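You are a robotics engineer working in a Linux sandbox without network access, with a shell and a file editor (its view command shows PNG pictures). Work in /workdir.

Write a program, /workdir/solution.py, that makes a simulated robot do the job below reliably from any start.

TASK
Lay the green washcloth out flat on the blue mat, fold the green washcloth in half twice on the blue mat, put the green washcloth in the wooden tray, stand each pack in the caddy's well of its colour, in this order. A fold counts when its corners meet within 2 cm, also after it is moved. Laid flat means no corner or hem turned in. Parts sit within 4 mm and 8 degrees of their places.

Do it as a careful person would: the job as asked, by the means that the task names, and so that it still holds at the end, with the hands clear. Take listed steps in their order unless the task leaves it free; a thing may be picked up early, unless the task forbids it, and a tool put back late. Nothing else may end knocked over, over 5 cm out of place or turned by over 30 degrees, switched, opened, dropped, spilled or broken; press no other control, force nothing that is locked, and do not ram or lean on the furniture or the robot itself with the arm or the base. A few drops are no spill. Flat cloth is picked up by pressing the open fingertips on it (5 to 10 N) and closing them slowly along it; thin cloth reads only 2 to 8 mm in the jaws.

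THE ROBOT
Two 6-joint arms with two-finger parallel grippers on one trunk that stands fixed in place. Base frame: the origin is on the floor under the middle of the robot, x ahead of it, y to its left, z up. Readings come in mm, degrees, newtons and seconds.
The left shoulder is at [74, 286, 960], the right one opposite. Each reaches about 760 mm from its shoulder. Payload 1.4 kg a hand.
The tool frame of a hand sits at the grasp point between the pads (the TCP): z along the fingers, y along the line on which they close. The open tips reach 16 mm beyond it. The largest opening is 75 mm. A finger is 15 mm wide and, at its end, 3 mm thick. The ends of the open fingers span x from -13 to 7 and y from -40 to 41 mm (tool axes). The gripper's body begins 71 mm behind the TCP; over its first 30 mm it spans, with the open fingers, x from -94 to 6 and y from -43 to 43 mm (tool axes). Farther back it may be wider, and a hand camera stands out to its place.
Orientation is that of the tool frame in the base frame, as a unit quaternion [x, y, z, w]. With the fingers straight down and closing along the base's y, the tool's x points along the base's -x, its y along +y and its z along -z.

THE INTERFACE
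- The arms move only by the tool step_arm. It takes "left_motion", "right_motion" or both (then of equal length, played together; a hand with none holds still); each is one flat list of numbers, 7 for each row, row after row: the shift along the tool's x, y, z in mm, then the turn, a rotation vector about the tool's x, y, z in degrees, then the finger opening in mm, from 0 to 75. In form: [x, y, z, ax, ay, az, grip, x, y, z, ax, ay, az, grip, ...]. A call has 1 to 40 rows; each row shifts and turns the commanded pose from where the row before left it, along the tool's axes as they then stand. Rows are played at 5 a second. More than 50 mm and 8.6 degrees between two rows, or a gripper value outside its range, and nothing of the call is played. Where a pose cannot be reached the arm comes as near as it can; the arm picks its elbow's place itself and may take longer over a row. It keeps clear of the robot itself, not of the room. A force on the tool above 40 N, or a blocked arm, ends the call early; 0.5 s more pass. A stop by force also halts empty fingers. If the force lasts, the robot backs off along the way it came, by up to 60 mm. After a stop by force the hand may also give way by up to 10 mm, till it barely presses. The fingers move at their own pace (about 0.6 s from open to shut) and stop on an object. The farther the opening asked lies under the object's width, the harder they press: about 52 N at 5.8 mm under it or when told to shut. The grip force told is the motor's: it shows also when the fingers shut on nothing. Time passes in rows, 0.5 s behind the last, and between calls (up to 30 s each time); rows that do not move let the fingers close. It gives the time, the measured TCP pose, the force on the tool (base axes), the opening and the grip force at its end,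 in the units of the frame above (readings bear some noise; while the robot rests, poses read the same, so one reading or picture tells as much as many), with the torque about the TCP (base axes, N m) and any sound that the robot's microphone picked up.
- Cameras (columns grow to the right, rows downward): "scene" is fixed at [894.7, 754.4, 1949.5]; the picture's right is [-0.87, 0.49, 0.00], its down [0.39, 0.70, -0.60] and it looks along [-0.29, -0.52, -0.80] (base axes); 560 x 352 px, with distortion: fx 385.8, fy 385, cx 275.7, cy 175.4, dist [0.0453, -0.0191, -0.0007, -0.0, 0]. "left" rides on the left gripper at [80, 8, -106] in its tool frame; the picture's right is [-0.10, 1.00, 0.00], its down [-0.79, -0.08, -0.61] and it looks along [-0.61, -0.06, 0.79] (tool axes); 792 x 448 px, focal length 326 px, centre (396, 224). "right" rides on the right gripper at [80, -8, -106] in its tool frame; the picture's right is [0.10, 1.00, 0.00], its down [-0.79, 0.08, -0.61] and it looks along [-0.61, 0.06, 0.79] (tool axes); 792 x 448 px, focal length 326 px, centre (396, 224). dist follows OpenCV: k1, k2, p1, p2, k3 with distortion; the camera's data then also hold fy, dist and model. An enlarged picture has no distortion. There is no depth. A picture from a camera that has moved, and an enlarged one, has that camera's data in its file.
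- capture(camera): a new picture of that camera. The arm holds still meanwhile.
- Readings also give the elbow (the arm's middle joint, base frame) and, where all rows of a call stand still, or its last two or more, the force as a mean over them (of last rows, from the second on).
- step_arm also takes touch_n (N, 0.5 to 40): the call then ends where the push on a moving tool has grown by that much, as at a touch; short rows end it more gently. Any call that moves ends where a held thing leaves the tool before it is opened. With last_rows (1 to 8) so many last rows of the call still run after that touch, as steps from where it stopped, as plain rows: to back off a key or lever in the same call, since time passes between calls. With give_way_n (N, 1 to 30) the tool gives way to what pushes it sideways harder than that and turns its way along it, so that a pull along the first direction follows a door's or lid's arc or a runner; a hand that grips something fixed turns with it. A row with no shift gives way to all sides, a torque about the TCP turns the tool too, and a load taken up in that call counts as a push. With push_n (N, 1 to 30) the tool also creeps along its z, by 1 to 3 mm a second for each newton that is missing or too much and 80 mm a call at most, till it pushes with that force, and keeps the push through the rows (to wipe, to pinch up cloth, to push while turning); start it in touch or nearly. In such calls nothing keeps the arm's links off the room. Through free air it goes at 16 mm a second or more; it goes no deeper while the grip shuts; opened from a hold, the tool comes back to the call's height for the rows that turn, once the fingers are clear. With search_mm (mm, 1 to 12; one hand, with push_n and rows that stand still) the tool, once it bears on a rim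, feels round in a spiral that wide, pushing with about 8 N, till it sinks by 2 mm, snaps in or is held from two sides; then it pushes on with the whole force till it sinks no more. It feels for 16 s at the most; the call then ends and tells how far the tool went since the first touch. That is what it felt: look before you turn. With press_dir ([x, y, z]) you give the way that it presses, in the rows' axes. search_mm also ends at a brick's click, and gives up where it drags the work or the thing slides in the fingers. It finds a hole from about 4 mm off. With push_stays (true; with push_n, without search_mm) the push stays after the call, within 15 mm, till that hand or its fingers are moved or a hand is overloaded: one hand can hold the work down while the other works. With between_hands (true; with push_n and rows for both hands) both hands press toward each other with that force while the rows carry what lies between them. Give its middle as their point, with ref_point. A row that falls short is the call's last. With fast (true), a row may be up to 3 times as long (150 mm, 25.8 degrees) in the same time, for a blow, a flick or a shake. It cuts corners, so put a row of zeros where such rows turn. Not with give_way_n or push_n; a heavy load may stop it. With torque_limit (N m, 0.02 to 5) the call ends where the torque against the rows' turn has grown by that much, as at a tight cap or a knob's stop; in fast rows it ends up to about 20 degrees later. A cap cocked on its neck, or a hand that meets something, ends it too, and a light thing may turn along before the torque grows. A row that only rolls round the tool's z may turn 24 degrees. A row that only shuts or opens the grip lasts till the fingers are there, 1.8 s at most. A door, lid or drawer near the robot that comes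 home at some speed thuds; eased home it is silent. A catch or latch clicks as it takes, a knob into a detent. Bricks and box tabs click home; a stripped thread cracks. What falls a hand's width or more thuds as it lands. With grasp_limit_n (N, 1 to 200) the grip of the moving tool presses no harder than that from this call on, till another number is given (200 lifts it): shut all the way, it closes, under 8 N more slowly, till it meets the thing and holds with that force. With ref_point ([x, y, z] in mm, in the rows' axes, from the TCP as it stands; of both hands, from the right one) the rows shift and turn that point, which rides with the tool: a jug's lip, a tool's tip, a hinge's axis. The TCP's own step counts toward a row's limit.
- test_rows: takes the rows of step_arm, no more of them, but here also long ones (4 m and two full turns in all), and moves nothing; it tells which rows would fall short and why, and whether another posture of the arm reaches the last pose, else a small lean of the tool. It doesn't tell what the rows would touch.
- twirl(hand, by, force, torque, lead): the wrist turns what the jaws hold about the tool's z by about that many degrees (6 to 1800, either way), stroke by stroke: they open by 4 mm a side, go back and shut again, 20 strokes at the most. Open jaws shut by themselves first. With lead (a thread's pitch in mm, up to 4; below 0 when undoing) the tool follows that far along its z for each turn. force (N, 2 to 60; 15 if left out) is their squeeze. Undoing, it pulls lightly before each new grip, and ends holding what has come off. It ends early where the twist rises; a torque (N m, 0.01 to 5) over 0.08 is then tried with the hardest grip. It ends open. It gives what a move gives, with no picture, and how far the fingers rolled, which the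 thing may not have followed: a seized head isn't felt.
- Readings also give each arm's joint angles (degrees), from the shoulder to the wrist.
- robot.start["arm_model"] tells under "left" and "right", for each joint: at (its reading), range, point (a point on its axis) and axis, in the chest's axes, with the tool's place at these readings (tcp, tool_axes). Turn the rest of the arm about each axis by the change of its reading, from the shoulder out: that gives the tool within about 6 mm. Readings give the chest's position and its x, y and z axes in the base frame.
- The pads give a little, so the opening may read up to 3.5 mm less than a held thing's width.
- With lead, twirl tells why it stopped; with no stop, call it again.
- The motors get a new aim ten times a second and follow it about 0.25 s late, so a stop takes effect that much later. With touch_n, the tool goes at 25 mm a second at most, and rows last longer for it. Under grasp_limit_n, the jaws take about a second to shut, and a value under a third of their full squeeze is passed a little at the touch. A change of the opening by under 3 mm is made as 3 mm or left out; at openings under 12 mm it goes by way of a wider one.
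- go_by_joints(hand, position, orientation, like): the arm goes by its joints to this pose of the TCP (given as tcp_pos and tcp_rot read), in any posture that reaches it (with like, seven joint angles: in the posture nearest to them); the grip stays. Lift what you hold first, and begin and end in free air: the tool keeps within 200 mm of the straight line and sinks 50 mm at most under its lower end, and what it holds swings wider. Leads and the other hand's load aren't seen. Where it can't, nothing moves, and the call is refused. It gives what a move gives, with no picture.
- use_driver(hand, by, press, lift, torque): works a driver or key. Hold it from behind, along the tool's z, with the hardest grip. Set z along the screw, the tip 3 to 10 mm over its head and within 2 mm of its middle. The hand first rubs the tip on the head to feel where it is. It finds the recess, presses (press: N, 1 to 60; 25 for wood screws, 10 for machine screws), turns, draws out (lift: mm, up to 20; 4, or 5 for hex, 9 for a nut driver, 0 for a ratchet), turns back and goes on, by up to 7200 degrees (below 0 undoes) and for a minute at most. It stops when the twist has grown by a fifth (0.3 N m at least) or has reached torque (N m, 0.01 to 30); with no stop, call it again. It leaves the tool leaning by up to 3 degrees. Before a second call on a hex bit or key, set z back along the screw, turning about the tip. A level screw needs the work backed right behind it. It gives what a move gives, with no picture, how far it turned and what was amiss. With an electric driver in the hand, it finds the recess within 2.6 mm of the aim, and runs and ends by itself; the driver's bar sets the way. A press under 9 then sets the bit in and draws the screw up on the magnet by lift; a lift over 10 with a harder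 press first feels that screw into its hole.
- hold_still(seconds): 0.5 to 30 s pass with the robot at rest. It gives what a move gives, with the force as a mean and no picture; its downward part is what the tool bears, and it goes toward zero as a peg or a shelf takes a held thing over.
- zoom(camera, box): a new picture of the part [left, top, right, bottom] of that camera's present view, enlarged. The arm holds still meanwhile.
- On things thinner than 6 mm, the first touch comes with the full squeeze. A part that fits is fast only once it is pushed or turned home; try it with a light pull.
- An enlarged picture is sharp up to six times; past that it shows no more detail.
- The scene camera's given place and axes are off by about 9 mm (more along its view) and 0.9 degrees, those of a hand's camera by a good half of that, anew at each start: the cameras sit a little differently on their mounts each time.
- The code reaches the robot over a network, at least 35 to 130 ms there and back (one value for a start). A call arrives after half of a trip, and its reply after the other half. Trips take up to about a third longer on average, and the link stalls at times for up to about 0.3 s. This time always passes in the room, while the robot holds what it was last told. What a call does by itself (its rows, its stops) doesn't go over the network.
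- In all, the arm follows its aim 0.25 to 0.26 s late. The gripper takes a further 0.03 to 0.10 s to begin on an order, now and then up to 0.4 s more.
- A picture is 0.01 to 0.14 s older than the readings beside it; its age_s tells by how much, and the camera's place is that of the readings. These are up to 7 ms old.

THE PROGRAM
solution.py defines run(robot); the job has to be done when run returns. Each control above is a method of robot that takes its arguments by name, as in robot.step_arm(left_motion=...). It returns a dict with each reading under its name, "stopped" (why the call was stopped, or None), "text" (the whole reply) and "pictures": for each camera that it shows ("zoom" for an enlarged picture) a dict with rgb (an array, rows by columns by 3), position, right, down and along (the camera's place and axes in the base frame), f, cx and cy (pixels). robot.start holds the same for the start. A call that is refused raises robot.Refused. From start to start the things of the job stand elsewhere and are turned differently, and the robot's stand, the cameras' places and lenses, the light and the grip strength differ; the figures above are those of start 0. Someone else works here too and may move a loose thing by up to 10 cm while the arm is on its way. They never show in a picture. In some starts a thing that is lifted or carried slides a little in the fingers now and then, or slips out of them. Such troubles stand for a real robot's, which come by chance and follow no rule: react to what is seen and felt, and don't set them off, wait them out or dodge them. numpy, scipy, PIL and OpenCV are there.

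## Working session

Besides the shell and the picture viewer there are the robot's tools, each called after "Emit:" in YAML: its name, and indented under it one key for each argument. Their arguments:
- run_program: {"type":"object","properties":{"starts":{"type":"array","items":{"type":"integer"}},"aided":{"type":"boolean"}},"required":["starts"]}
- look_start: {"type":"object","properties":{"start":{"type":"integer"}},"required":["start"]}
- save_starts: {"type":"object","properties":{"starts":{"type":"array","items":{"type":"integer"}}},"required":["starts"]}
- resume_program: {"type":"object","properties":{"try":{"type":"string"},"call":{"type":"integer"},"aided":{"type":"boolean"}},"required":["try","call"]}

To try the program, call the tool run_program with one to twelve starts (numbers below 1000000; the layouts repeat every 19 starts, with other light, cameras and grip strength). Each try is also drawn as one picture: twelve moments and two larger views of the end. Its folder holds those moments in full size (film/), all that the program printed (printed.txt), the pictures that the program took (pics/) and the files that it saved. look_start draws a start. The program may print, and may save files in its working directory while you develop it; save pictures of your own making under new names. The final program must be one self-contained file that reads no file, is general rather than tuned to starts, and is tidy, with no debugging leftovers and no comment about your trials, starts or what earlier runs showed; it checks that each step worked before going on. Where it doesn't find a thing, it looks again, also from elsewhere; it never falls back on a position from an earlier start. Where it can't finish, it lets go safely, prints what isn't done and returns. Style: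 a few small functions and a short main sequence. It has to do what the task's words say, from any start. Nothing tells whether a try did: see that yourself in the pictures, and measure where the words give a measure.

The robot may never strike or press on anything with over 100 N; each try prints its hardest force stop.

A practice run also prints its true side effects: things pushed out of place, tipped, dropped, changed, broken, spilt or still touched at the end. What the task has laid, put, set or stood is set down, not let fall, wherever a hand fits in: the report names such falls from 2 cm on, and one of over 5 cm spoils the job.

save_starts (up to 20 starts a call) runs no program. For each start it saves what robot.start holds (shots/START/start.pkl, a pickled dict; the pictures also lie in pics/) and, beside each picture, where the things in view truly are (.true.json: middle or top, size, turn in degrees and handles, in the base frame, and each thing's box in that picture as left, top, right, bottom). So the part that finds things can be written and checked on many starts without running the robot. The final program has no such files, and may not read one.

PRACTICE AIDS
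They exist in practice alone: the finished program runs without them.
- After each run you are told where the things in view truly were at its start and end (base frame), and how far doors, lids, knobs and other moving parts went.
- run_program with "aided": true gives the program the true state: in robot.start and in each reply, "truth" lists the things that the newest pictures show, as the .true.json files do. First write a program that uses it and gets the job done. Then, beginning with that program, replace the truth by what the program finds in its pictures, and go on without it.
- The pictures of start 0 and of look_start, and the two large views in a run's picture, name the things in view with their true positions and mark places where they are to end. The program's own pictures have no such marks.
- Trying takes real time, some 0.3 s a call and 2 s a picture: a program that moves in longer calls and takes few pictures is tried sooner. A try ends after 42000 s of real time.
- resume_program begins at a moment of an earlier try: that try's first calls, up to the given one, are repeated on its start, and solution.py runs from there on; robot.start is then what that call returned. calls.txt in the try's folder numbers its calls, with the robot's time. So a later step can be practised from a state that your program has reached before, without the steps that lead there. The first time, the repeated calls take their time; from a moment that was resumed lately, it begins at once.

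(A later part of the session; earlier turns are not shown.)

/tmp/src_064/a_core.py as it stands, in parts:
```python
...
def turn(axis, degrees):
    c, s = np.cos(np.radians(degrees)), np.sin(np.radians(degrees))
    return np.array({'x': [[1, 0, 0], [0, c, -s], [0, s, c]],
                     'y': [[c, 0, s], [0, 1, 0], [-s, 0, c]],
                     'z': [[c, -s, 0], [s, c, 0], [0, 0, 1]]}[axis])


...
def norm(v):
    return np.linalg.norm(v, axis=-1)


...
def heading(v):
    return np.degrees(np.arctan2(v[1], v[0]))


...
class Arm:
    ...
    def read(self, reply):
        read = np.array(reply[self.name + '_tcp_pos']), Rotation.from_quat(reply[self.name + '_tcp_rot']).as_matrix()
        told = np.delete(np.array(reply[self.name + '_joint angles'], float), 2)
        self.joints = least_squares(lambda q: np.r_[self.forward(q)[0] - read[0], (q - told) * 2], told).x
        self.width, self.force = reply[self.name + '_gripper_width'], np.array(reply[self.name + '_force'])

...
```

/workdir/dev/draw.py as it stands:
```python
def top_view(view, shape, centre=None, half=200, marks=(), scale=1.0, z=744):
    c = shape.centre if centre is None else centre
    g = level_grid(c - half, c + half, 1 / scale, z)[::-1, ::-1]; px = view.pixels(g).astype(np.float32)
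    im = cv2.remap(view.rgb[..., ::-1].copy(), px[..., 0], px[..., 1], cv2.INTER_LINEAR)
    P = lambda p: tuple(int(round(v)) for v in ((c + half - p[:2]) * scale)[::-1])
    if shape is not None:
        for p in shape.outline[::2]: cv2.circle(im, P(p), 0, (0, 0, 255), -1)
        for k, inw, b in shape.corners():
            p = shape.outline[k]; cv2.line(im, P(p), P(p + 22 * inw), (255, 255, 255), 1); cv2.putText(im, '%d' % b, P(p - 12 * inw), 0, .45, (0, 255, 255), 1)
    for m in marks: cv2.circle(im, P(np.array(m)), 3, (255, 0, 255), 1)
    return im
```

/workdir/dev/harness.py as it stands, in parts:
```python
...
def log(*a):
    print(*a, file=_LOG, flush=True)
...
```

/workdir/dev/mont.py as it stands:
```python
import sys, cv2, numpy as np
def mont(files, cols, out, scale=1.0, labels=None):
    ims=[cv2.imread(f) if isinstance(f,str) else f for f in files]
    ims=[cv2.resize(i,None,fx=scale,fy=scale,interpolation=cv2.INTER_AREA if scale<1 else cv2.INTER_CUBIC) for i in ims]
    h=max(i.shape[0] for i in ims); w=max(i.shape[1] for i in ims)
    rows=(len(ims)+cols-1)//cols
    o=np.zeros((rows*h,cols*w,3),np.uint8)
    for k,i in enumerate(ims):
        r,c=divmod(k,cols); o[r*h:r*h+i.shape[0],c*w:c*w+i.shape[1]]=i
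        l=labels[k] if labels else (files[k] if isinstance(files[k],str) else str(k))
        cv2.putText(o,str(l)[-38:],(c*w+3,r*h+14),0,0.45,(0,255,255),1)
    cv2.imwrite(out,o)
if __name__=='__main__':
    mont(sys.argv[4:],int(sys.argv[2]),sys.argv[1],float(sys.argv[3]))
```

Emit:
resume_program:
  try: "runs/068_start3"
  call: 181
  aided: true

```text
start 3: the program ran to its end; ended at 443 s after 85 calls; force stops 0; side effects: none; picture: runs/073_start3/film.png
truly, at the start (base frame, mm): green washcloth middle [453.0, 415.0, 755.0], its own corners [[533.0, 416.0, 765.0], [523.0, 341.0, 743.0], [454.0, 293.0, 743.0], [347.0, 500.0, 744.0]], 46% lying open; blue mat top [528.0, 50.0, 741.0], turned -90.0 degrees; towel basket top [742.0, 369.0, 745.0], turned -102.0 degrees; baby shampoo bottle middle [441.0, -255.0, 795.0], turned -49.0 degrees; hair rinse bottle middle [472.0, -399.0, 790.0], turned 119.0 degrees; curl spray can middle [412.0, -330.0, 792.0], turned 169.0 degrees; hair butter jar middle [332.0, -356.0, 767.0], turned -20.0 degrees; scalp oil bottle middle [394.0, -392.0, 775.0], turned -177.0 degrees; hair foam bottle middle [351.0, -229.0, 782.0], turned 165.0 degrees; white hair wash caddy middle [588.0, -260.0, 755.0], turned -90.0 degrees
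truly, at the end (base frame, mm): green washcloth middle [433.0, 157.0, 758.0], its own corners [[393.0, 236.0, 757.0], [384.0, 233.0, 744.0], [382.0, 212.0, 792.0], [374.0, 211.0, 783.0]], 27% lying open; blue mat top [528.0, 50.0, 741.0], turned -90.0 degrees; towel basket top [742.0, 369.0, 745.0], turned -102.0 degrees; baby shampoo bottle middle [441.0, -255.0, 795.0], turned -49.0 degrees; hair rinse bottle middle [472.0, -399.0, 790.0], turned 119.0 degrees; curl spray can middle [412.0, -330.0, 792.0], turned 169.0 degrees; hair butter jar middle [332.0, -356.0, 767.0], turned -20.0 degrees; scalp oil bottle middle [394.0, -392.0, 775.0], turned -177.0 degrees; hair foam bottle middle [351.0, -229.0, 782.0], turned 165.0 degrees; wooden tray middle [742.0, 369.0, 760.0], turned -102.0 degrees; white hair wash caddy middle [588.0, -260.0, 755.0], turned -90.0 degrees
```

```bash
cd /workdir; grep -h '^M\|Error' runs/073*/log.txt; python3 dev/mont.py /tmp/m.png 3 0.6 runs/073_start3/v_?.png
```

```text
M start                      (  0,  0, 4) (  7,  5,16) ( -7,-12,20) ( -4,-17,26) sp 25
M   held 3.9                 ( -4,  1, 4) (  7,  4,17) ( -5,-10,19) (  4,-19,40) sp 23
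M 38 34 [ 9. 17.] 32         ( -3,  3, 4) (  8,  4,17) ( -6,-10,19) (  8, -8,31) sp 20
M   held 6.2                 ( -0,  7, 4) (  6,  3,18) ( -0,-21,45) ( 12,-16,50) sp 25
M 38 34 [ 3. 11.] 32         (  0, 13, 4) (  8,  3,18) ( -8,-15,27) (  5,-15,37) sp 25
M   held 7.0                 (  1, 15, 4) (  8,  4,18) ( -6,-19,39) (  7,-16,47) sp 27
M 32 30 [-8.  0.] 32         (  1, 17, 4) (  8,  3,18) (-14,-21,28) ( -6,-20,38) sp 33
M   held 9.0                 ( -1, 16, 4) (  9,  2,21) (-11,-25,34) ( -4,-24,43) sp 34
M 32 30 [ 0. -8.] 32         ( -1, 15, 4) (  4, -4,18) (-13,-30,28) ( -3,-29,39) sp 32
M   held 8.6                 ( -4, 13, 4) (  4,-10,36) (-10,-34,48) ( -2,-32,54) sp 36
M 38 34 [10. 27.] 40         ( -1, 25, 4) (  4, -2,19) ( -8,-25,40) ( -3,-29,54) sp 29
M   held 10.1                ( -4, 23, 4) (  4, -3,21) (  3,-19,53) ( 12,-17,56) sp 20
M 44 36 [ 7. 26.] 40         (  7, 46, 4) (  9,  3,17) ( -9,-22,43) ( -1,-21,52) sp 31
```

View /tmp/m.png

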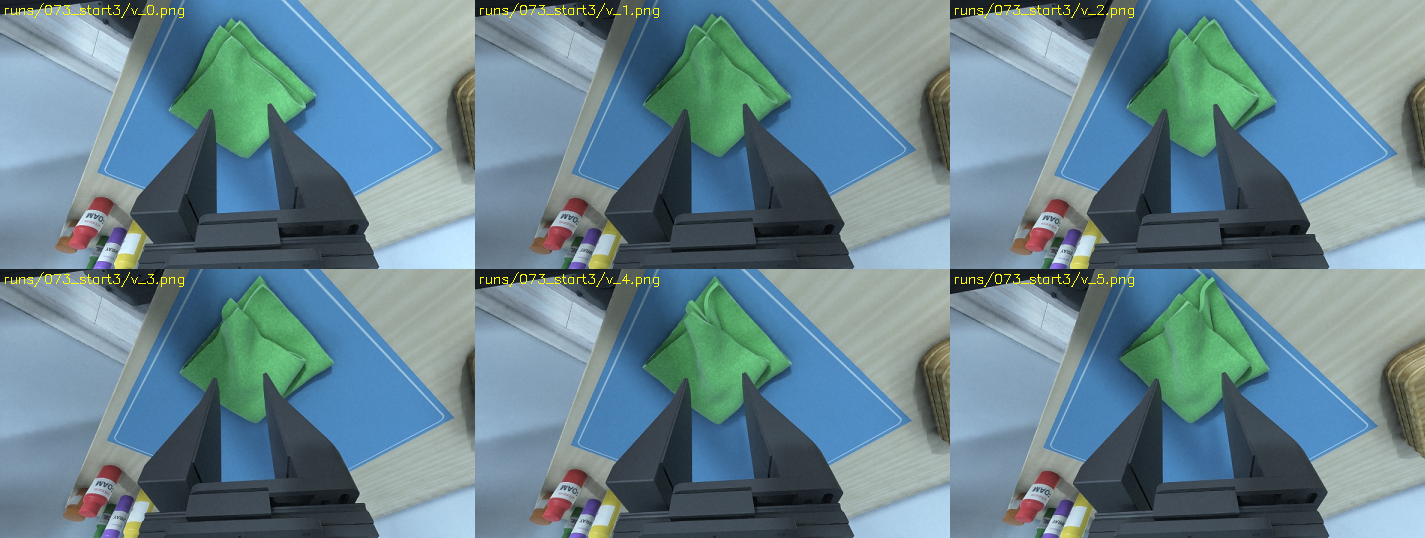

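```bash
cd /workdir; cat > dev/traystat.py <<'E'
exec(open('/workdir/dev/lib.py').read())
import re
rows=[]
for run in sorted(r for p in sys.argv[1:] for r in glob.glob('runs/'+p)):
  L=open(run+'/log.txt').read().split('\n')
  for k in [i for i,l in enumerate(L) if l.startswith('into_tray') and 'True' in l]:
    j=max(i for i in range(k) if L[i].startswith('CHECKPOINT into_tray')); T=lambda l:np.array(eval(re.search(r'\[\[.*?\]\]',l)[0]),float)
    mid=lambda l:np.array(re.search(r'mid \[(.*?)\]',l)[1].split(),float)
    lb=[l for l in L[:j] if l.startswith('TRUE')][-1]; le=[l for l in L[k:] if l.startswith('TRUE')][0]; B,E=T(lb),T(le); o=np.argsort(B[:,2]); B,E=B[o],E[o]
    pl=[i for i in range(j,k) if L[i].startswith('pinch')][-1]; m=re.search(r'\((\[.*?\]) R\((-?\d+),(\d+)\)',L[pl]); p=np.array(eval(m[1]))
    A0=turn('z',heading(mid(lb)[:2]-B[:,:2].mean(0)))[:2,:2]; A1=turn('z',heading(mid(le)[:2]-E[:,:2].mean(0)))[:2,:2]
    b=(B[:,:2]-B[:,:2].mean(0))@A0; e=(E[:,:2]-E[:,:2].mean(0))@A1; f=lambda v:'(%3.0f,%3.0f)'%tuple(v); sp=lambda P:max(norm(x-y) for x in P for y in P)
    S=[x for x in L[pl-4:pl] if 'step_arm' in x][-3:]; F=eval(re.search(r' F(\[.*?\])',S[0])[1])[2]; w=re.search(r' w([\d.]+)',S[-1])[1]
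    print(run[5:].ljust(11),'t'+m[3],'F%4.1f w%4s'%(F,w),'in',f((p-B[:,:2].mean(0))@A0),'before',*map(f,b),'change',*map(f,e-b),'sp %2.0f %2.0f'%(sp(b),sp(e)),'z',(E[:,2]-745).astype(int)); rows.append((e-b).ravel())
print('mean',np.mean(rows,0).round(1)); print('sd  ',np.std(rows,0).round(1))
E
python3 dev/traystat.py '052*' '056*' '064*' '068*'
```

```text
052_start11 t24 F 9.4 w 8.4 in ( 24,-14) before ( -0, -5) (  3,  2) ( -3,  9) ( -0, -5) change (  2, -5) (  3,  0) (  0,  1) ( -5,  4) sp 15 21 z [ 3  7 11 18]
052_start15 t33 F 2.9 w 7.0 in ( 27,  5) before ( -5, -5) (  2,  5) ( -0,  9) (  3, -9) change (  4, 17) ( -0,-15) ( -0, -2) ( -4, -1) sp 18 22 z [ 8 26 37 35]
052_start18 t15 F 7.4 w10.1 in ( 23, -5) before (  0, -6) (  5,  4) ( -2,  8) ( -4, -5) change (  6,  5) (  2, -5) ( -2,  0) ( -7,  0) sp 14 19 z [ 3  9 10 15]
052_start5  t33 F18.3 w 8.4 in ( 24,  3) before ( -1, -7) (  4, -1) ( -3, 11) ( -0, -2) change ( -2,  8) (  3, -2) (  1, -5) ( -3, -2) sp 18 12 z [ 5 15 15 29]Traceback (most recent call last):
  File "/workdir/dev/traystat.py", line 10, in <module>
    pl=[i for i in range(j,k) if L[i].startswith('pinch')][-1]; m=re.search(r'\((\[.*?\]) R\((-?\d+),(\d+)\)',L[pl]); p=np.array(eval(m[1]))
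       ~~~~~~~~~~~~~~~~~~~~~~~~~~~~~~~~~~~~~~~~~~~~~~~~~~~^^^^
IndexError: list index out of range
```

```bash
cd /workdir; wc -l src/*.py dev/harness.py
```

```text
   425 src/a_core.py
   181 src/b_calib.py
    86 src/c_room.py
    88 src/c_sight.py
   130 src/d_pinch.py
   206 src/e_clothsight.py
   355 src/f_cloth.py
   223 src/g_packsight.py
   289 src/h_packs.py
    29 src/i_main.py
   134 dev/harness.py
  2146 total
```

```bash
cd /workdir; cat src/f_cloth.py
```

```text
# ---------------------------------------------------------------- laying the cloth flat

CORNER_INSET, HEM_SPAN = 22.0, 192.0
HANGING = [(280, 285), (305, 262)]      # the held hem's way, as (distance from its last place, height)
LAYING = [(255, 220), (140, 120), (55, 46), (15, 20), (15, 10)]


def flat_place(rig):
    return on_mat(rig, np.array([417, max(10, rig.mat[1] - 5)]), CLOTH + np.array([16, 40]))


def is_square(cloth):
    tips = cloth.tips()
    sides, diagonals = (norm(tips - np.roll(tips, k, 0)) for k in (1, 2))
    return cloth.area > 0.965 * CLOTH ** 2 and sides.min() > CLOTH - 12 and diagonals.min() > 1.35 * CLOTH


def lies_flat(rig, cloth):
    """Whether the cloth is a whole square, laid where and how the folds need it."""
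    return (is_square(cloth) and abs(cloth.yaw - rig.mat[2]) < 9 and norm(cloth.centre - flat_place(rig)) < 40
            and off_mat(rig, cloth.outline) < 0)


def off_mat(rig, points):
    """How far the farthest of the points lies beyond the mat's edge."""
    return (np.abs((points - rig.mat[:2]) @ turn('z', rig.mat[2])[:2, :2]) - MAT_SIZE / 2).max()


def hem_spot(arm, corner, yaw, way):
    """Where and how a hand takes its corner of the near (way is 1) or the far (-1) hem."""
    point = corner + 15 * way * toward(yaw) - 10 * arm.side * toward(yaw + 90)
    return point, leaning(arm, point, PINCH_HEIGHTS, yaw - 10 * arm.side * way, most=45)


def hem_effort(rig, corners, way):
    """How awkward it is for the hands to take the hem between a left and a right corner; infinite if they cannot."""
    yaw = heading(corners[0] - corners[1]) - 90
    effort = abs(yaw) / 3
    if abs(yaw) > 62 or corners[:, 0].min() < rig.mat[0] - MAT_SIZE[0] / 2 - 30:
        return np.inf
    for arm, corner in zip(rig.arms, corners):
        point, R = hem_spot(arm, corner, yaw, way)
        if R is None or clearance(tip_pose(point, TABLE, R), 48, cloth_blocks(rig)) < 9:
            return np.inf
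        effort += 0.6 * tilt_of(R)
    return effort


def hem_plans(rig, cloth):
    """Hems that lie open along the outline, as (cost, their left and right corner, yaw, way)."""
    for (i, _, blunt), (j, _, blunter) in itertools.permutations(cloth.corners(), 2):
        hem = np.roll(cloth.outline, -i, 0)[:(j - i) % len(cloth.outline) + 1]
        axes = turn('z', heading(hem[-1] - hem[0]))[:2, :2]
        chord, bow = norm(hem[-1] - hem[0]), np.abs((hem - hem[0]) @ axes[:, 1]).max()
        sticks_out = np.abs((cloth.outline - (hem[0] + hem[-1]) / 2) @ axes[:, 0]).max() - CLOTH / 2
        way = 1 if axes[0, 1] > 0 else -1
        if 236 < 2 * len(hem) < 285 and chord > 220 and bow < 30 and sticks_out < 32 and max(blunt, blunter) < 70:
            corners, doubt = hem[[0, -1]][::way], blunt + blunter + bow + 2 * max(0, sticks_out - 8)
            yield doubt + hem_effort(rig, corners, way), corners, heading(way * axes[:, 1]), way


def take_hem(rig, corners, yaw, way):
    """Pinch both corners of a hem after a close look at each; tells whether both hands hold."""
    spots = {arm: hem_spot(arm, corner, yaw, way) for arm, corner in zip(rig.arms, corners)}
    hover(rig, spots, 48)
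    for arm, corner in zip(rig.arms, corners):
        seen = free_corner(rig.look(arm), yaw + arm.side * (90 + 45 * way), corner, 45)
        if seen is not None:
            spots[arm] = spots[arm][0] + seen - corner, spots[arm][1]
    return pinch(rig, spots, corners.mean(0)) or set_down(rig, rig.arms)


def spread_out(rig, way):
    """Lift the held hem till the cloth hangs still, and lay the cloth on the mat by drawing it after the hands."""
    left, right = (arm.tip[:2] for arm in rig.arms)
    start, turned, yaw = (left + right) / 2, heading(left - right) - 90, rig.mat[2]
    trail = way * toward(yaw)
    hem = flat_place(rig) - trail * CLOTH / 2
    lift = [(start + (hem + 150 * trail - start) * part, turned + wrap(yaw - turned) * part, 70 + 215 * part)
            for part in np.linspace(0, 1, 5)]
    hang, lay = ([(hem + trail * out, yaw, up) for out, up in stops] for stops in (HANGING, LAYING))
    if not (carry_hem(rig, HEM_SPAN, way, lift + hang, rest=6) and carry_hem(rig, HEM_SPAN, way, lay, 30)):
        return set_down(rig, rig.arms)
    let_go(rig, rig.arms, 40, hem)
    return True


def prospect(rig, centre, goal):
    """The effort of taking a near hem once the cloth has been drawn to a goal, where it trails as a square, more or less."""
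    efforts = []
    for shift, turned in (([0, 0], 0), ([-20, 0], 7), ([20, 0], -7), ([0, -20], -7), ([0, 20], 7)):
        axis = heading(goal - centre) + turned
        square = rectangle(goal + shift - 150 * toward(axis), (CLOTH, CLOTH), axis + 45)
        to_tray = norm(np.linspace(square, np.roll(square, 1, 0), 5) - rig.tray.centre).min()
        effort = min(hem_effort(rig, square[[k - 1, k]], 1) for k in range(4))
        efforts.append(min(effort, 100) + 0.5 * max(0, 0.6 * TRAY - to_tray))
    return np.mean(efforts)


def drag_plans(rig, cloth):
    """Ways to draw the cloth out by a corner, onto the mat or back off it, as (cost, hand, spot, last pose)."""
    blocks = cloth_blocks(rig)
    goals = [rig.mat[:2] + offset for offset in itertools.product(range(-150, 181, 30), range(-120, 91, 30))]
    goals = [(goal, prospect(rig, cloth.centre, goal)) for goal in goals if 280 < goal[0] < 640]
    goals = sorted(goals, key=lambda goal: goal[1])[:24] + [(np.array([max(340, rig.mat[0] - 110), rig.mat[1] + 400]), 90)]
    grips = [(cloth.outline[k] + CORNER_INSET * inward, inward, blunt) for k, inward, blunt in cloth.corners()]
    grips += [(p + 25 * unit(cloth.centre - p), unit(cloth.centre - p), 130) for p in cloth.outline[::40]]
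    for (point, inward, blunt), arm in itertools.product(grips, rig.arms):
        for awkward, R in hand_poses(arm, point, PINCH_HEIGHTS, heading(inward), blocks, 50, 45, 180)[:1]:
            for goal, dearer in goals:
                against = abs(wrap(heading(goal - point) - heading(point - cloth.centre)))
                cost = blunt + dearer + 0.3 * against + max(0, against - 80) + 0.4 * max(0, 320 - norm(goal - point))
                yaw = yaw_of(R) + np.clip(wrap(heading(cloth.centre - goal) - heading(inward)), -45, 45)
                for later, last in hand_poses(arm, goal, [TABLE + 12], yaw, blocks, 30, 90)[:1]:
                    later += 3 * max(0, tilt_of(last) - 36)
                    yield cost + 0.6 * awkward + 0.3 * later, arm, (point, R), tip_pose(goal, TABLE + 28, last)


def drag(rig, arm, spot, last, high):
    """Draw the cloth low over the table, where it springs open as it trails; a stack is first hung up."""
    hover(rig, {arm: spot}, 50)
    if not pinch(rig, {arm: spot}):
        return set_down(rig, [arm])
    point, R = spot
    way = np.linspace(at(point, TRAY_TOP), at(last[0], TRAY_TOP), 30)
    high = high or min(block.distance(way).min() for block in cloth_blocks(rig)[1:]) < 25
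    if not (rig.move({arm: [tip_pose(point, TABLE + (240 if high else 28), R)]}) and rig.swing({arm: last}, 25, 0)):
        return set_down(rig, [arm])
    rig.move({arm: [shifted(arm.aim, -UP * 16)]}, rest=1)
    let_go(rig, [arm])
    return True


def lay_flat(rig):
    """Draw the cloth open by its corners until a hem can be taken, and lay it out by that; gives its outline."""
    chance, ways = np.random.default_rng(0), []

    def cheapest(plans):
        return min((plan for plan in plans if plan[0] < np.inf), default=None,
                   key=lambda plan: plan[0] + chance.normal(0, 4 * attempt))

    for attempt in range(18):
        cloth = see_cloth(rig)
        share = cloth.area / CLOTH ** 2
        if lies_flat(rig, cloth):
            return cloth
        if is_square(cloth) and attempt % 3 and slide(rig, cloth, flat_place(rig), rig.mat[2] - cloth.yaw):
            continue
        hems = hem_plans(rig, cloth) if len(ways) < 3 and share > 0.55 else ()
        plan = cheapest((cost + 80 * (ways[-1:] == [way]), corners, yaw, way) for cost, corners, yaw, way in hems)
        ways = ways + [plan[-1]] if plan else []
        if plan:
            take_hem(rig, *plan[1:]) and spread_out(rig, plan[-1])
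            continue
        plan = cheapest(drag_plans(rig, cloth))
        if plan:
            drag(rig, *plan[1:], high=share < 0.33 or attempt % 3 == 2 and share < 0.62)
    raise GiveUp('the washcloth could not be laid flat')


# ---------------------------------------------------------------- folding it and putting it away

TOP_LAYER_SHIFT = 8.5       # leftward; the second fold takes it up
SQUEEZE_TILT = 33           # an upright hand would shear the pad's layers
PAD_OPENING = 44
FLAP_GRIP, FLAP_FOOT, FLAP_RISE, FLAP_OPENING = np.array([22.0, 17]), np.array([22.0, -35]), 78.0, 54


def take_exactly(rig, arm, cloth, corner, spot, width, layers, thickness, still=None):
    """Pinch near a corner, which the hand's camera first checks from just above; tells whether all layers are held."""
    hover(rig, {arm: spot}, width)
    fit = realign(cloth, rig.look(arm), corner, 100)
    held = fit is not None and pinch(rig, {arm: (spot[0] + fit[:2], spot[1])}, still, layers) and arm.width > thickness
    return held or set_down(rig, [arm])


def fold_once(rig, cloth):
    """Hang the cloth up by its near corners, lay its free half away from the robot and bring them back onto the free hem."""
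    yaw = cloth.yaw
    if not take_hem(rig, cloth.tips()[[3, 0]], yaw, 1):
        return False
    left, right = (arm.tip[:2] for arm in rig.arms)
    hem = (left + right) / 2

    def carry(*stops, step=25.0):
        return carry_hem(rig, norm(left - right), 1, [(hem + out * toward(yaw), yaw, up) for out, up in stops], step)

    if not carry((5, 120), (-25, 270), (-20, 240), (30, 195), (95, 135), (110, 100)):
        return set_down(rig, rig.arms)
    for stop in ((90, 82), (72, 70), (54, 62), (36, 58), (18, 56), (0, 56)):
        if not carry(stop):
            return set_down(rig, rig.arms)
        free = free_hem(rig, yaw)
        if free:
            break
    else:
        return spread_out(rig, 1) and False
    hem, yaw = free
    carry((36, 48))
    hem, yaw = free_hem(rig, yaw) or free
    hem, yaw = hem + TOP_LAYER_SHIFT * toward(yaw + 90), yaw - np.degrees(TOP_LAYER_SHIFT / CLOTH)
    carry((16, 30), (4.5, 14), step=12)
    rig.settle(rig.arms, 1.5, 1)
    let_go(rig, rig.arms, 40, hem)
    return True


def free_hem(rig, yaw):
    """The middle and the heading of the hem that lies under the two hands; None unless both its corners show."""
    left = free_corner(rig.look(rig.left), yaw + 135, rig.left.tip, 130)
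    right = None if left is None else free_corner(rig.look(rig.right), yaw - 135, rig.right.tip, 130)
    if right is not None and abs(norm(left - right) - CLOTH) < 12:
        return (left + right) / 2, heading(left - right) - 90
    return None


def flap_plan(rig, right, left):
    """The better hand to carry a strip's near right corner onto its near left: (cost, hand, first spot, last spot)."""
    yaw, plans = heading(left - right) - 90, [(np.inf, None, None, None)]
    axes = turn('z', yaw)[:2, :2]
    for arm in rig.arms:
        start, goal = right + axes @ FLAP_GRIP, left + axes @ FLAP_FOOT
        first = leaning(arm, start, PINCH_HEIGHTS, yaw, most=48, roll=7)      # the outer finger reaches down to the mat
        last = leaning(arm, goal, (TABLE + 15, TABLE + 100), yaw, most=48, roll=-50)
        spots = (start, first), (goal, last)
        if all(R is not None and clearance(tip_pose(p, TABLE + 15, R), FLAP_OPENING, cloth_blocks(rig)) > 4 for p, R in spots):
            plans.append((max(72 * abs(first[2, 0]), 93 * abs(last[2, 0])) + 8 * (arm is rig.right), arm, *spots))
    return min(plans, key=lambda plan: plan[0])


def strip_places(rig, strip):
    """Where on the mat the strip could lie for its fold, as (cost, centre, yaw)."""
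    for x, y, yaw in itertools.product(range(-140, 41, 20), range(-20, 41, 12), range(-30, 31, 10)):
        box = rectangle(rig.mat[:2] + [x, y], strip.size, yaw)
        if off_mat(rig, box) < -6:
            effort = 12 + 0.05 * norm(box.mean(0) - strip.centre) + 0.2 * abs(yaw - strip.yaw)
            yield flap_plan(rig, box[0], box[3])[0] + effort, box.mean(0), yaw


def fold_again(rig, strip):
    """Carry the strip's right end over to its left, leaning the hand so that the flap springs open flat."""
    right, left = strip.tip(strip.yaw - 115), strip.tip(strip.yaw + 135)
    across = unit(left - right)
    cost, arm, spot, end = flap_plan(rig, right, left)
    cost = np.inf if off_mat(rig, strip.outline) > 2 else cost
    if cost > 34:
        better, centre, yaw = min(strip_places(rig, strip), key=lambda place: place[0])
        if better < cost and slide(rig, strip, centre, yaw - strip.yaw):
            return False
    if arm is None or not take_exactly(rig, arm, strip, right, spot, FLAP_OPENING, 1, 5.3, left):
        return False
    first, (goal, last) = spot[1], end
    start = arm.tip[:2]

    def arc(parts, end):
        poses = []
        for part in parts:
            R = between((start, first), (start, last), part)[1]
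            point = start + (end - start) * (1 - np.cos(np.pi * part)) / 2
            poses.append((at(point, TABLE + 18 + FLAP_RISE * np.sin(np.pi * part)) - R @ TIP, R))
        return rig.move({arm: poses}, 15, rest=1) and holds(arm)

    if not arc(np.linspace(0.1, 0.8, 8), goal - 15 * across):
        return set_down(rig, [arm])
    moved = np.zeros(3)
    for look in range(4):       # the lower half slides a little with each move of the flap
        fit = realign(strip, rig.look(arm), left, 100, moved)
        change, moved = (0, moved) if fit is None else (norm((fit - moved)[:2]), fit)
        if look and change < 3:
            break
        arc([0.91], goal + moved[:2])
    arc([1], goal + moved[:2])
    rig.settle([arm], 1.5, 1)
    slip_out(rig, arm, 36)
    return True


def tray_plans(rig, arm):
    """Ways to end with the pad inside the tray, as (cost, the way from the held corner across the pad, last pose)."""
    tray, blocks = rig.tray, cloth_blocks(rig)
    for off, nearer, z in itertools.product(range(-45, 46, 5), (0, 12, 24), range(2, 42, 6)):
        yaw = arm.bearing(tray.centre) + off
        middle = tray.centre - toward(arm.bearing(tray.centre)) * nearer
        corners = (rectangle(middle, (120, 120), yaw + 45) - tray.centre) @ turn('z', tray.yaw)[:2, :2]
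        room, point = TRAY / 2 - 5 - np.abs(corners).max(), middle - toward(yaw) * (85 - CORNER_INSET)
        R = leaning(arm, point, [TRAY_FLOOR + z], yaw, SQUEEZE_TILT, 62) if room > 8 else None
        if R is not None and clearance(tip_pose(point, TRAY_FLOOR + z, R), PAD_OPENING, blocks) > 6:
            yield 1.2 * z + 0.6 * tilt_of(R) - room + 0.1 * abs(off), toward(yaw), tip_pose(point, TRAY_FLOOR + z, R)


def nearest_in_reach(arm, pose, most_tilt):
    for back in range(0, 300, 8):
        nearer = shifted(pose, -back * at(toward(arm.bearing(pose[0])), 0))
        R = leaning(arm, nearer[0] + nearer[1] @ TIP, [nearer[0][2]], yaw_of(pose[1]), int(tilt_of(pose[1])), most_tilt)
        if R is not None:
            return tip_pose(nearer[0] + nearer[1] @ TIP, nearer[0][2], R)
    return pose


def into_tray(rig, pad):
    """Squeeze the corner where the cloth's four corners lie, and lay the pad in the tray by drawing it back."""
    arm, corner, inward = rig.left, pad.tip(pad.yaw + 135), toward(pad.yaw - 45)
    see_tray(rig)
    plan = min(tray_plans(rig, arm), key=lambda plan: plan[0], default=None)
    if plan is None:
        raise GiveUp('the wooden tray is out of reach')
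    _, across, last = plan
    point = corner + 22 * inward
    grasps = [facing(pad.yaw - 45, tilt) for tilt in sorted(range(0, 40, 3), key=lambda tilt: abs(tilt - tilt_of(last[1])))]
    grasps = [R for R in grasps for poses in [[tip_pose(point, z, R) for z in PINCH_HEIGHTS]]
              if all(arm.reaches(pose) and clearance(pose, 72, cloth_blocks(rig)) > 9 for pose in poses)]
    if not grasps or not take_exactly(rig, arm, pad, corner, (point, grasps[0]), 72, 4, 3):
        return False
    lay = [nearest_in_reach(arm, shifted(last, at(across * out, up)), 66) for out, up in ((130, 165), (130, 115), (50, 35))]
    lift = [tip_pose(point + inward * out, TABLE + up, grasps[0]) for out, up in ((0, 50), (50, 180))]
    if not (rig.move({arm: lift}, 15) and holds(arm) and rig.swing({arm: lay[0]}, 20) and holds(arm)
            and rig.move({arm: lay[1:] + [last]}, 15, rest=1)):
        return set_down(rig, [arm])
    arm.grip = arm.width
    rig.set_grip([arm], PAD_OPENING, rows=10)
    above = shifted(last, UP * 70)
    rig.move({arm: [shifted(last, UP * 12 - 15 * last[1][:, 2]), shifted(above, -30 * last[1][:, 2])]}, 12)
    arm.grip = 0.0
    rig.move({arm: [above, tip_pose(last[0] + last[1] @ TIP, TRAY_FLOOR + 10, last[1]), above]}, 10)      # smooths the ridge that the fingers left
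    return True


def is_strip(rig, cloth):
    return cloth.fills([115, 240], [150, 288], 32)


def is_pad(rig, cloth):
    return cloth.fills(115, 158, 28)


def is_in_tray(rig, cloth):
    return cloth.fills(112, 165, 32) and norm(cloth.centre - rig.tray.centre) < 50


def put_cloth_away(rig):
    """Lay the cloth flat, fold it twice and put it in the tray; a step that fails is repeated, or all is begun anew."""
    steps = (fold_once, fold_again, into_tray)
    states = ((lies_flat, ONE_LAYER), (is_strip, TWO_LAYERS), (is_pad, FOUR_LAYERS), (is_in_tray, FOUR_LAYERS))
    done, cloth = 0, lay_flat(rig)
    for _ in range(14):
        went = steps[done](rig, cloth)
        done += went
        cloth = see_cloth(rig, states[done][1])
        if not states[done][0](rig, cloth):
            done, cloth = 0, lay_flat(rig)
        if done == len(steps):
            return
    raise GiveUp('the washcloth could not be folded and put in the tray')
```

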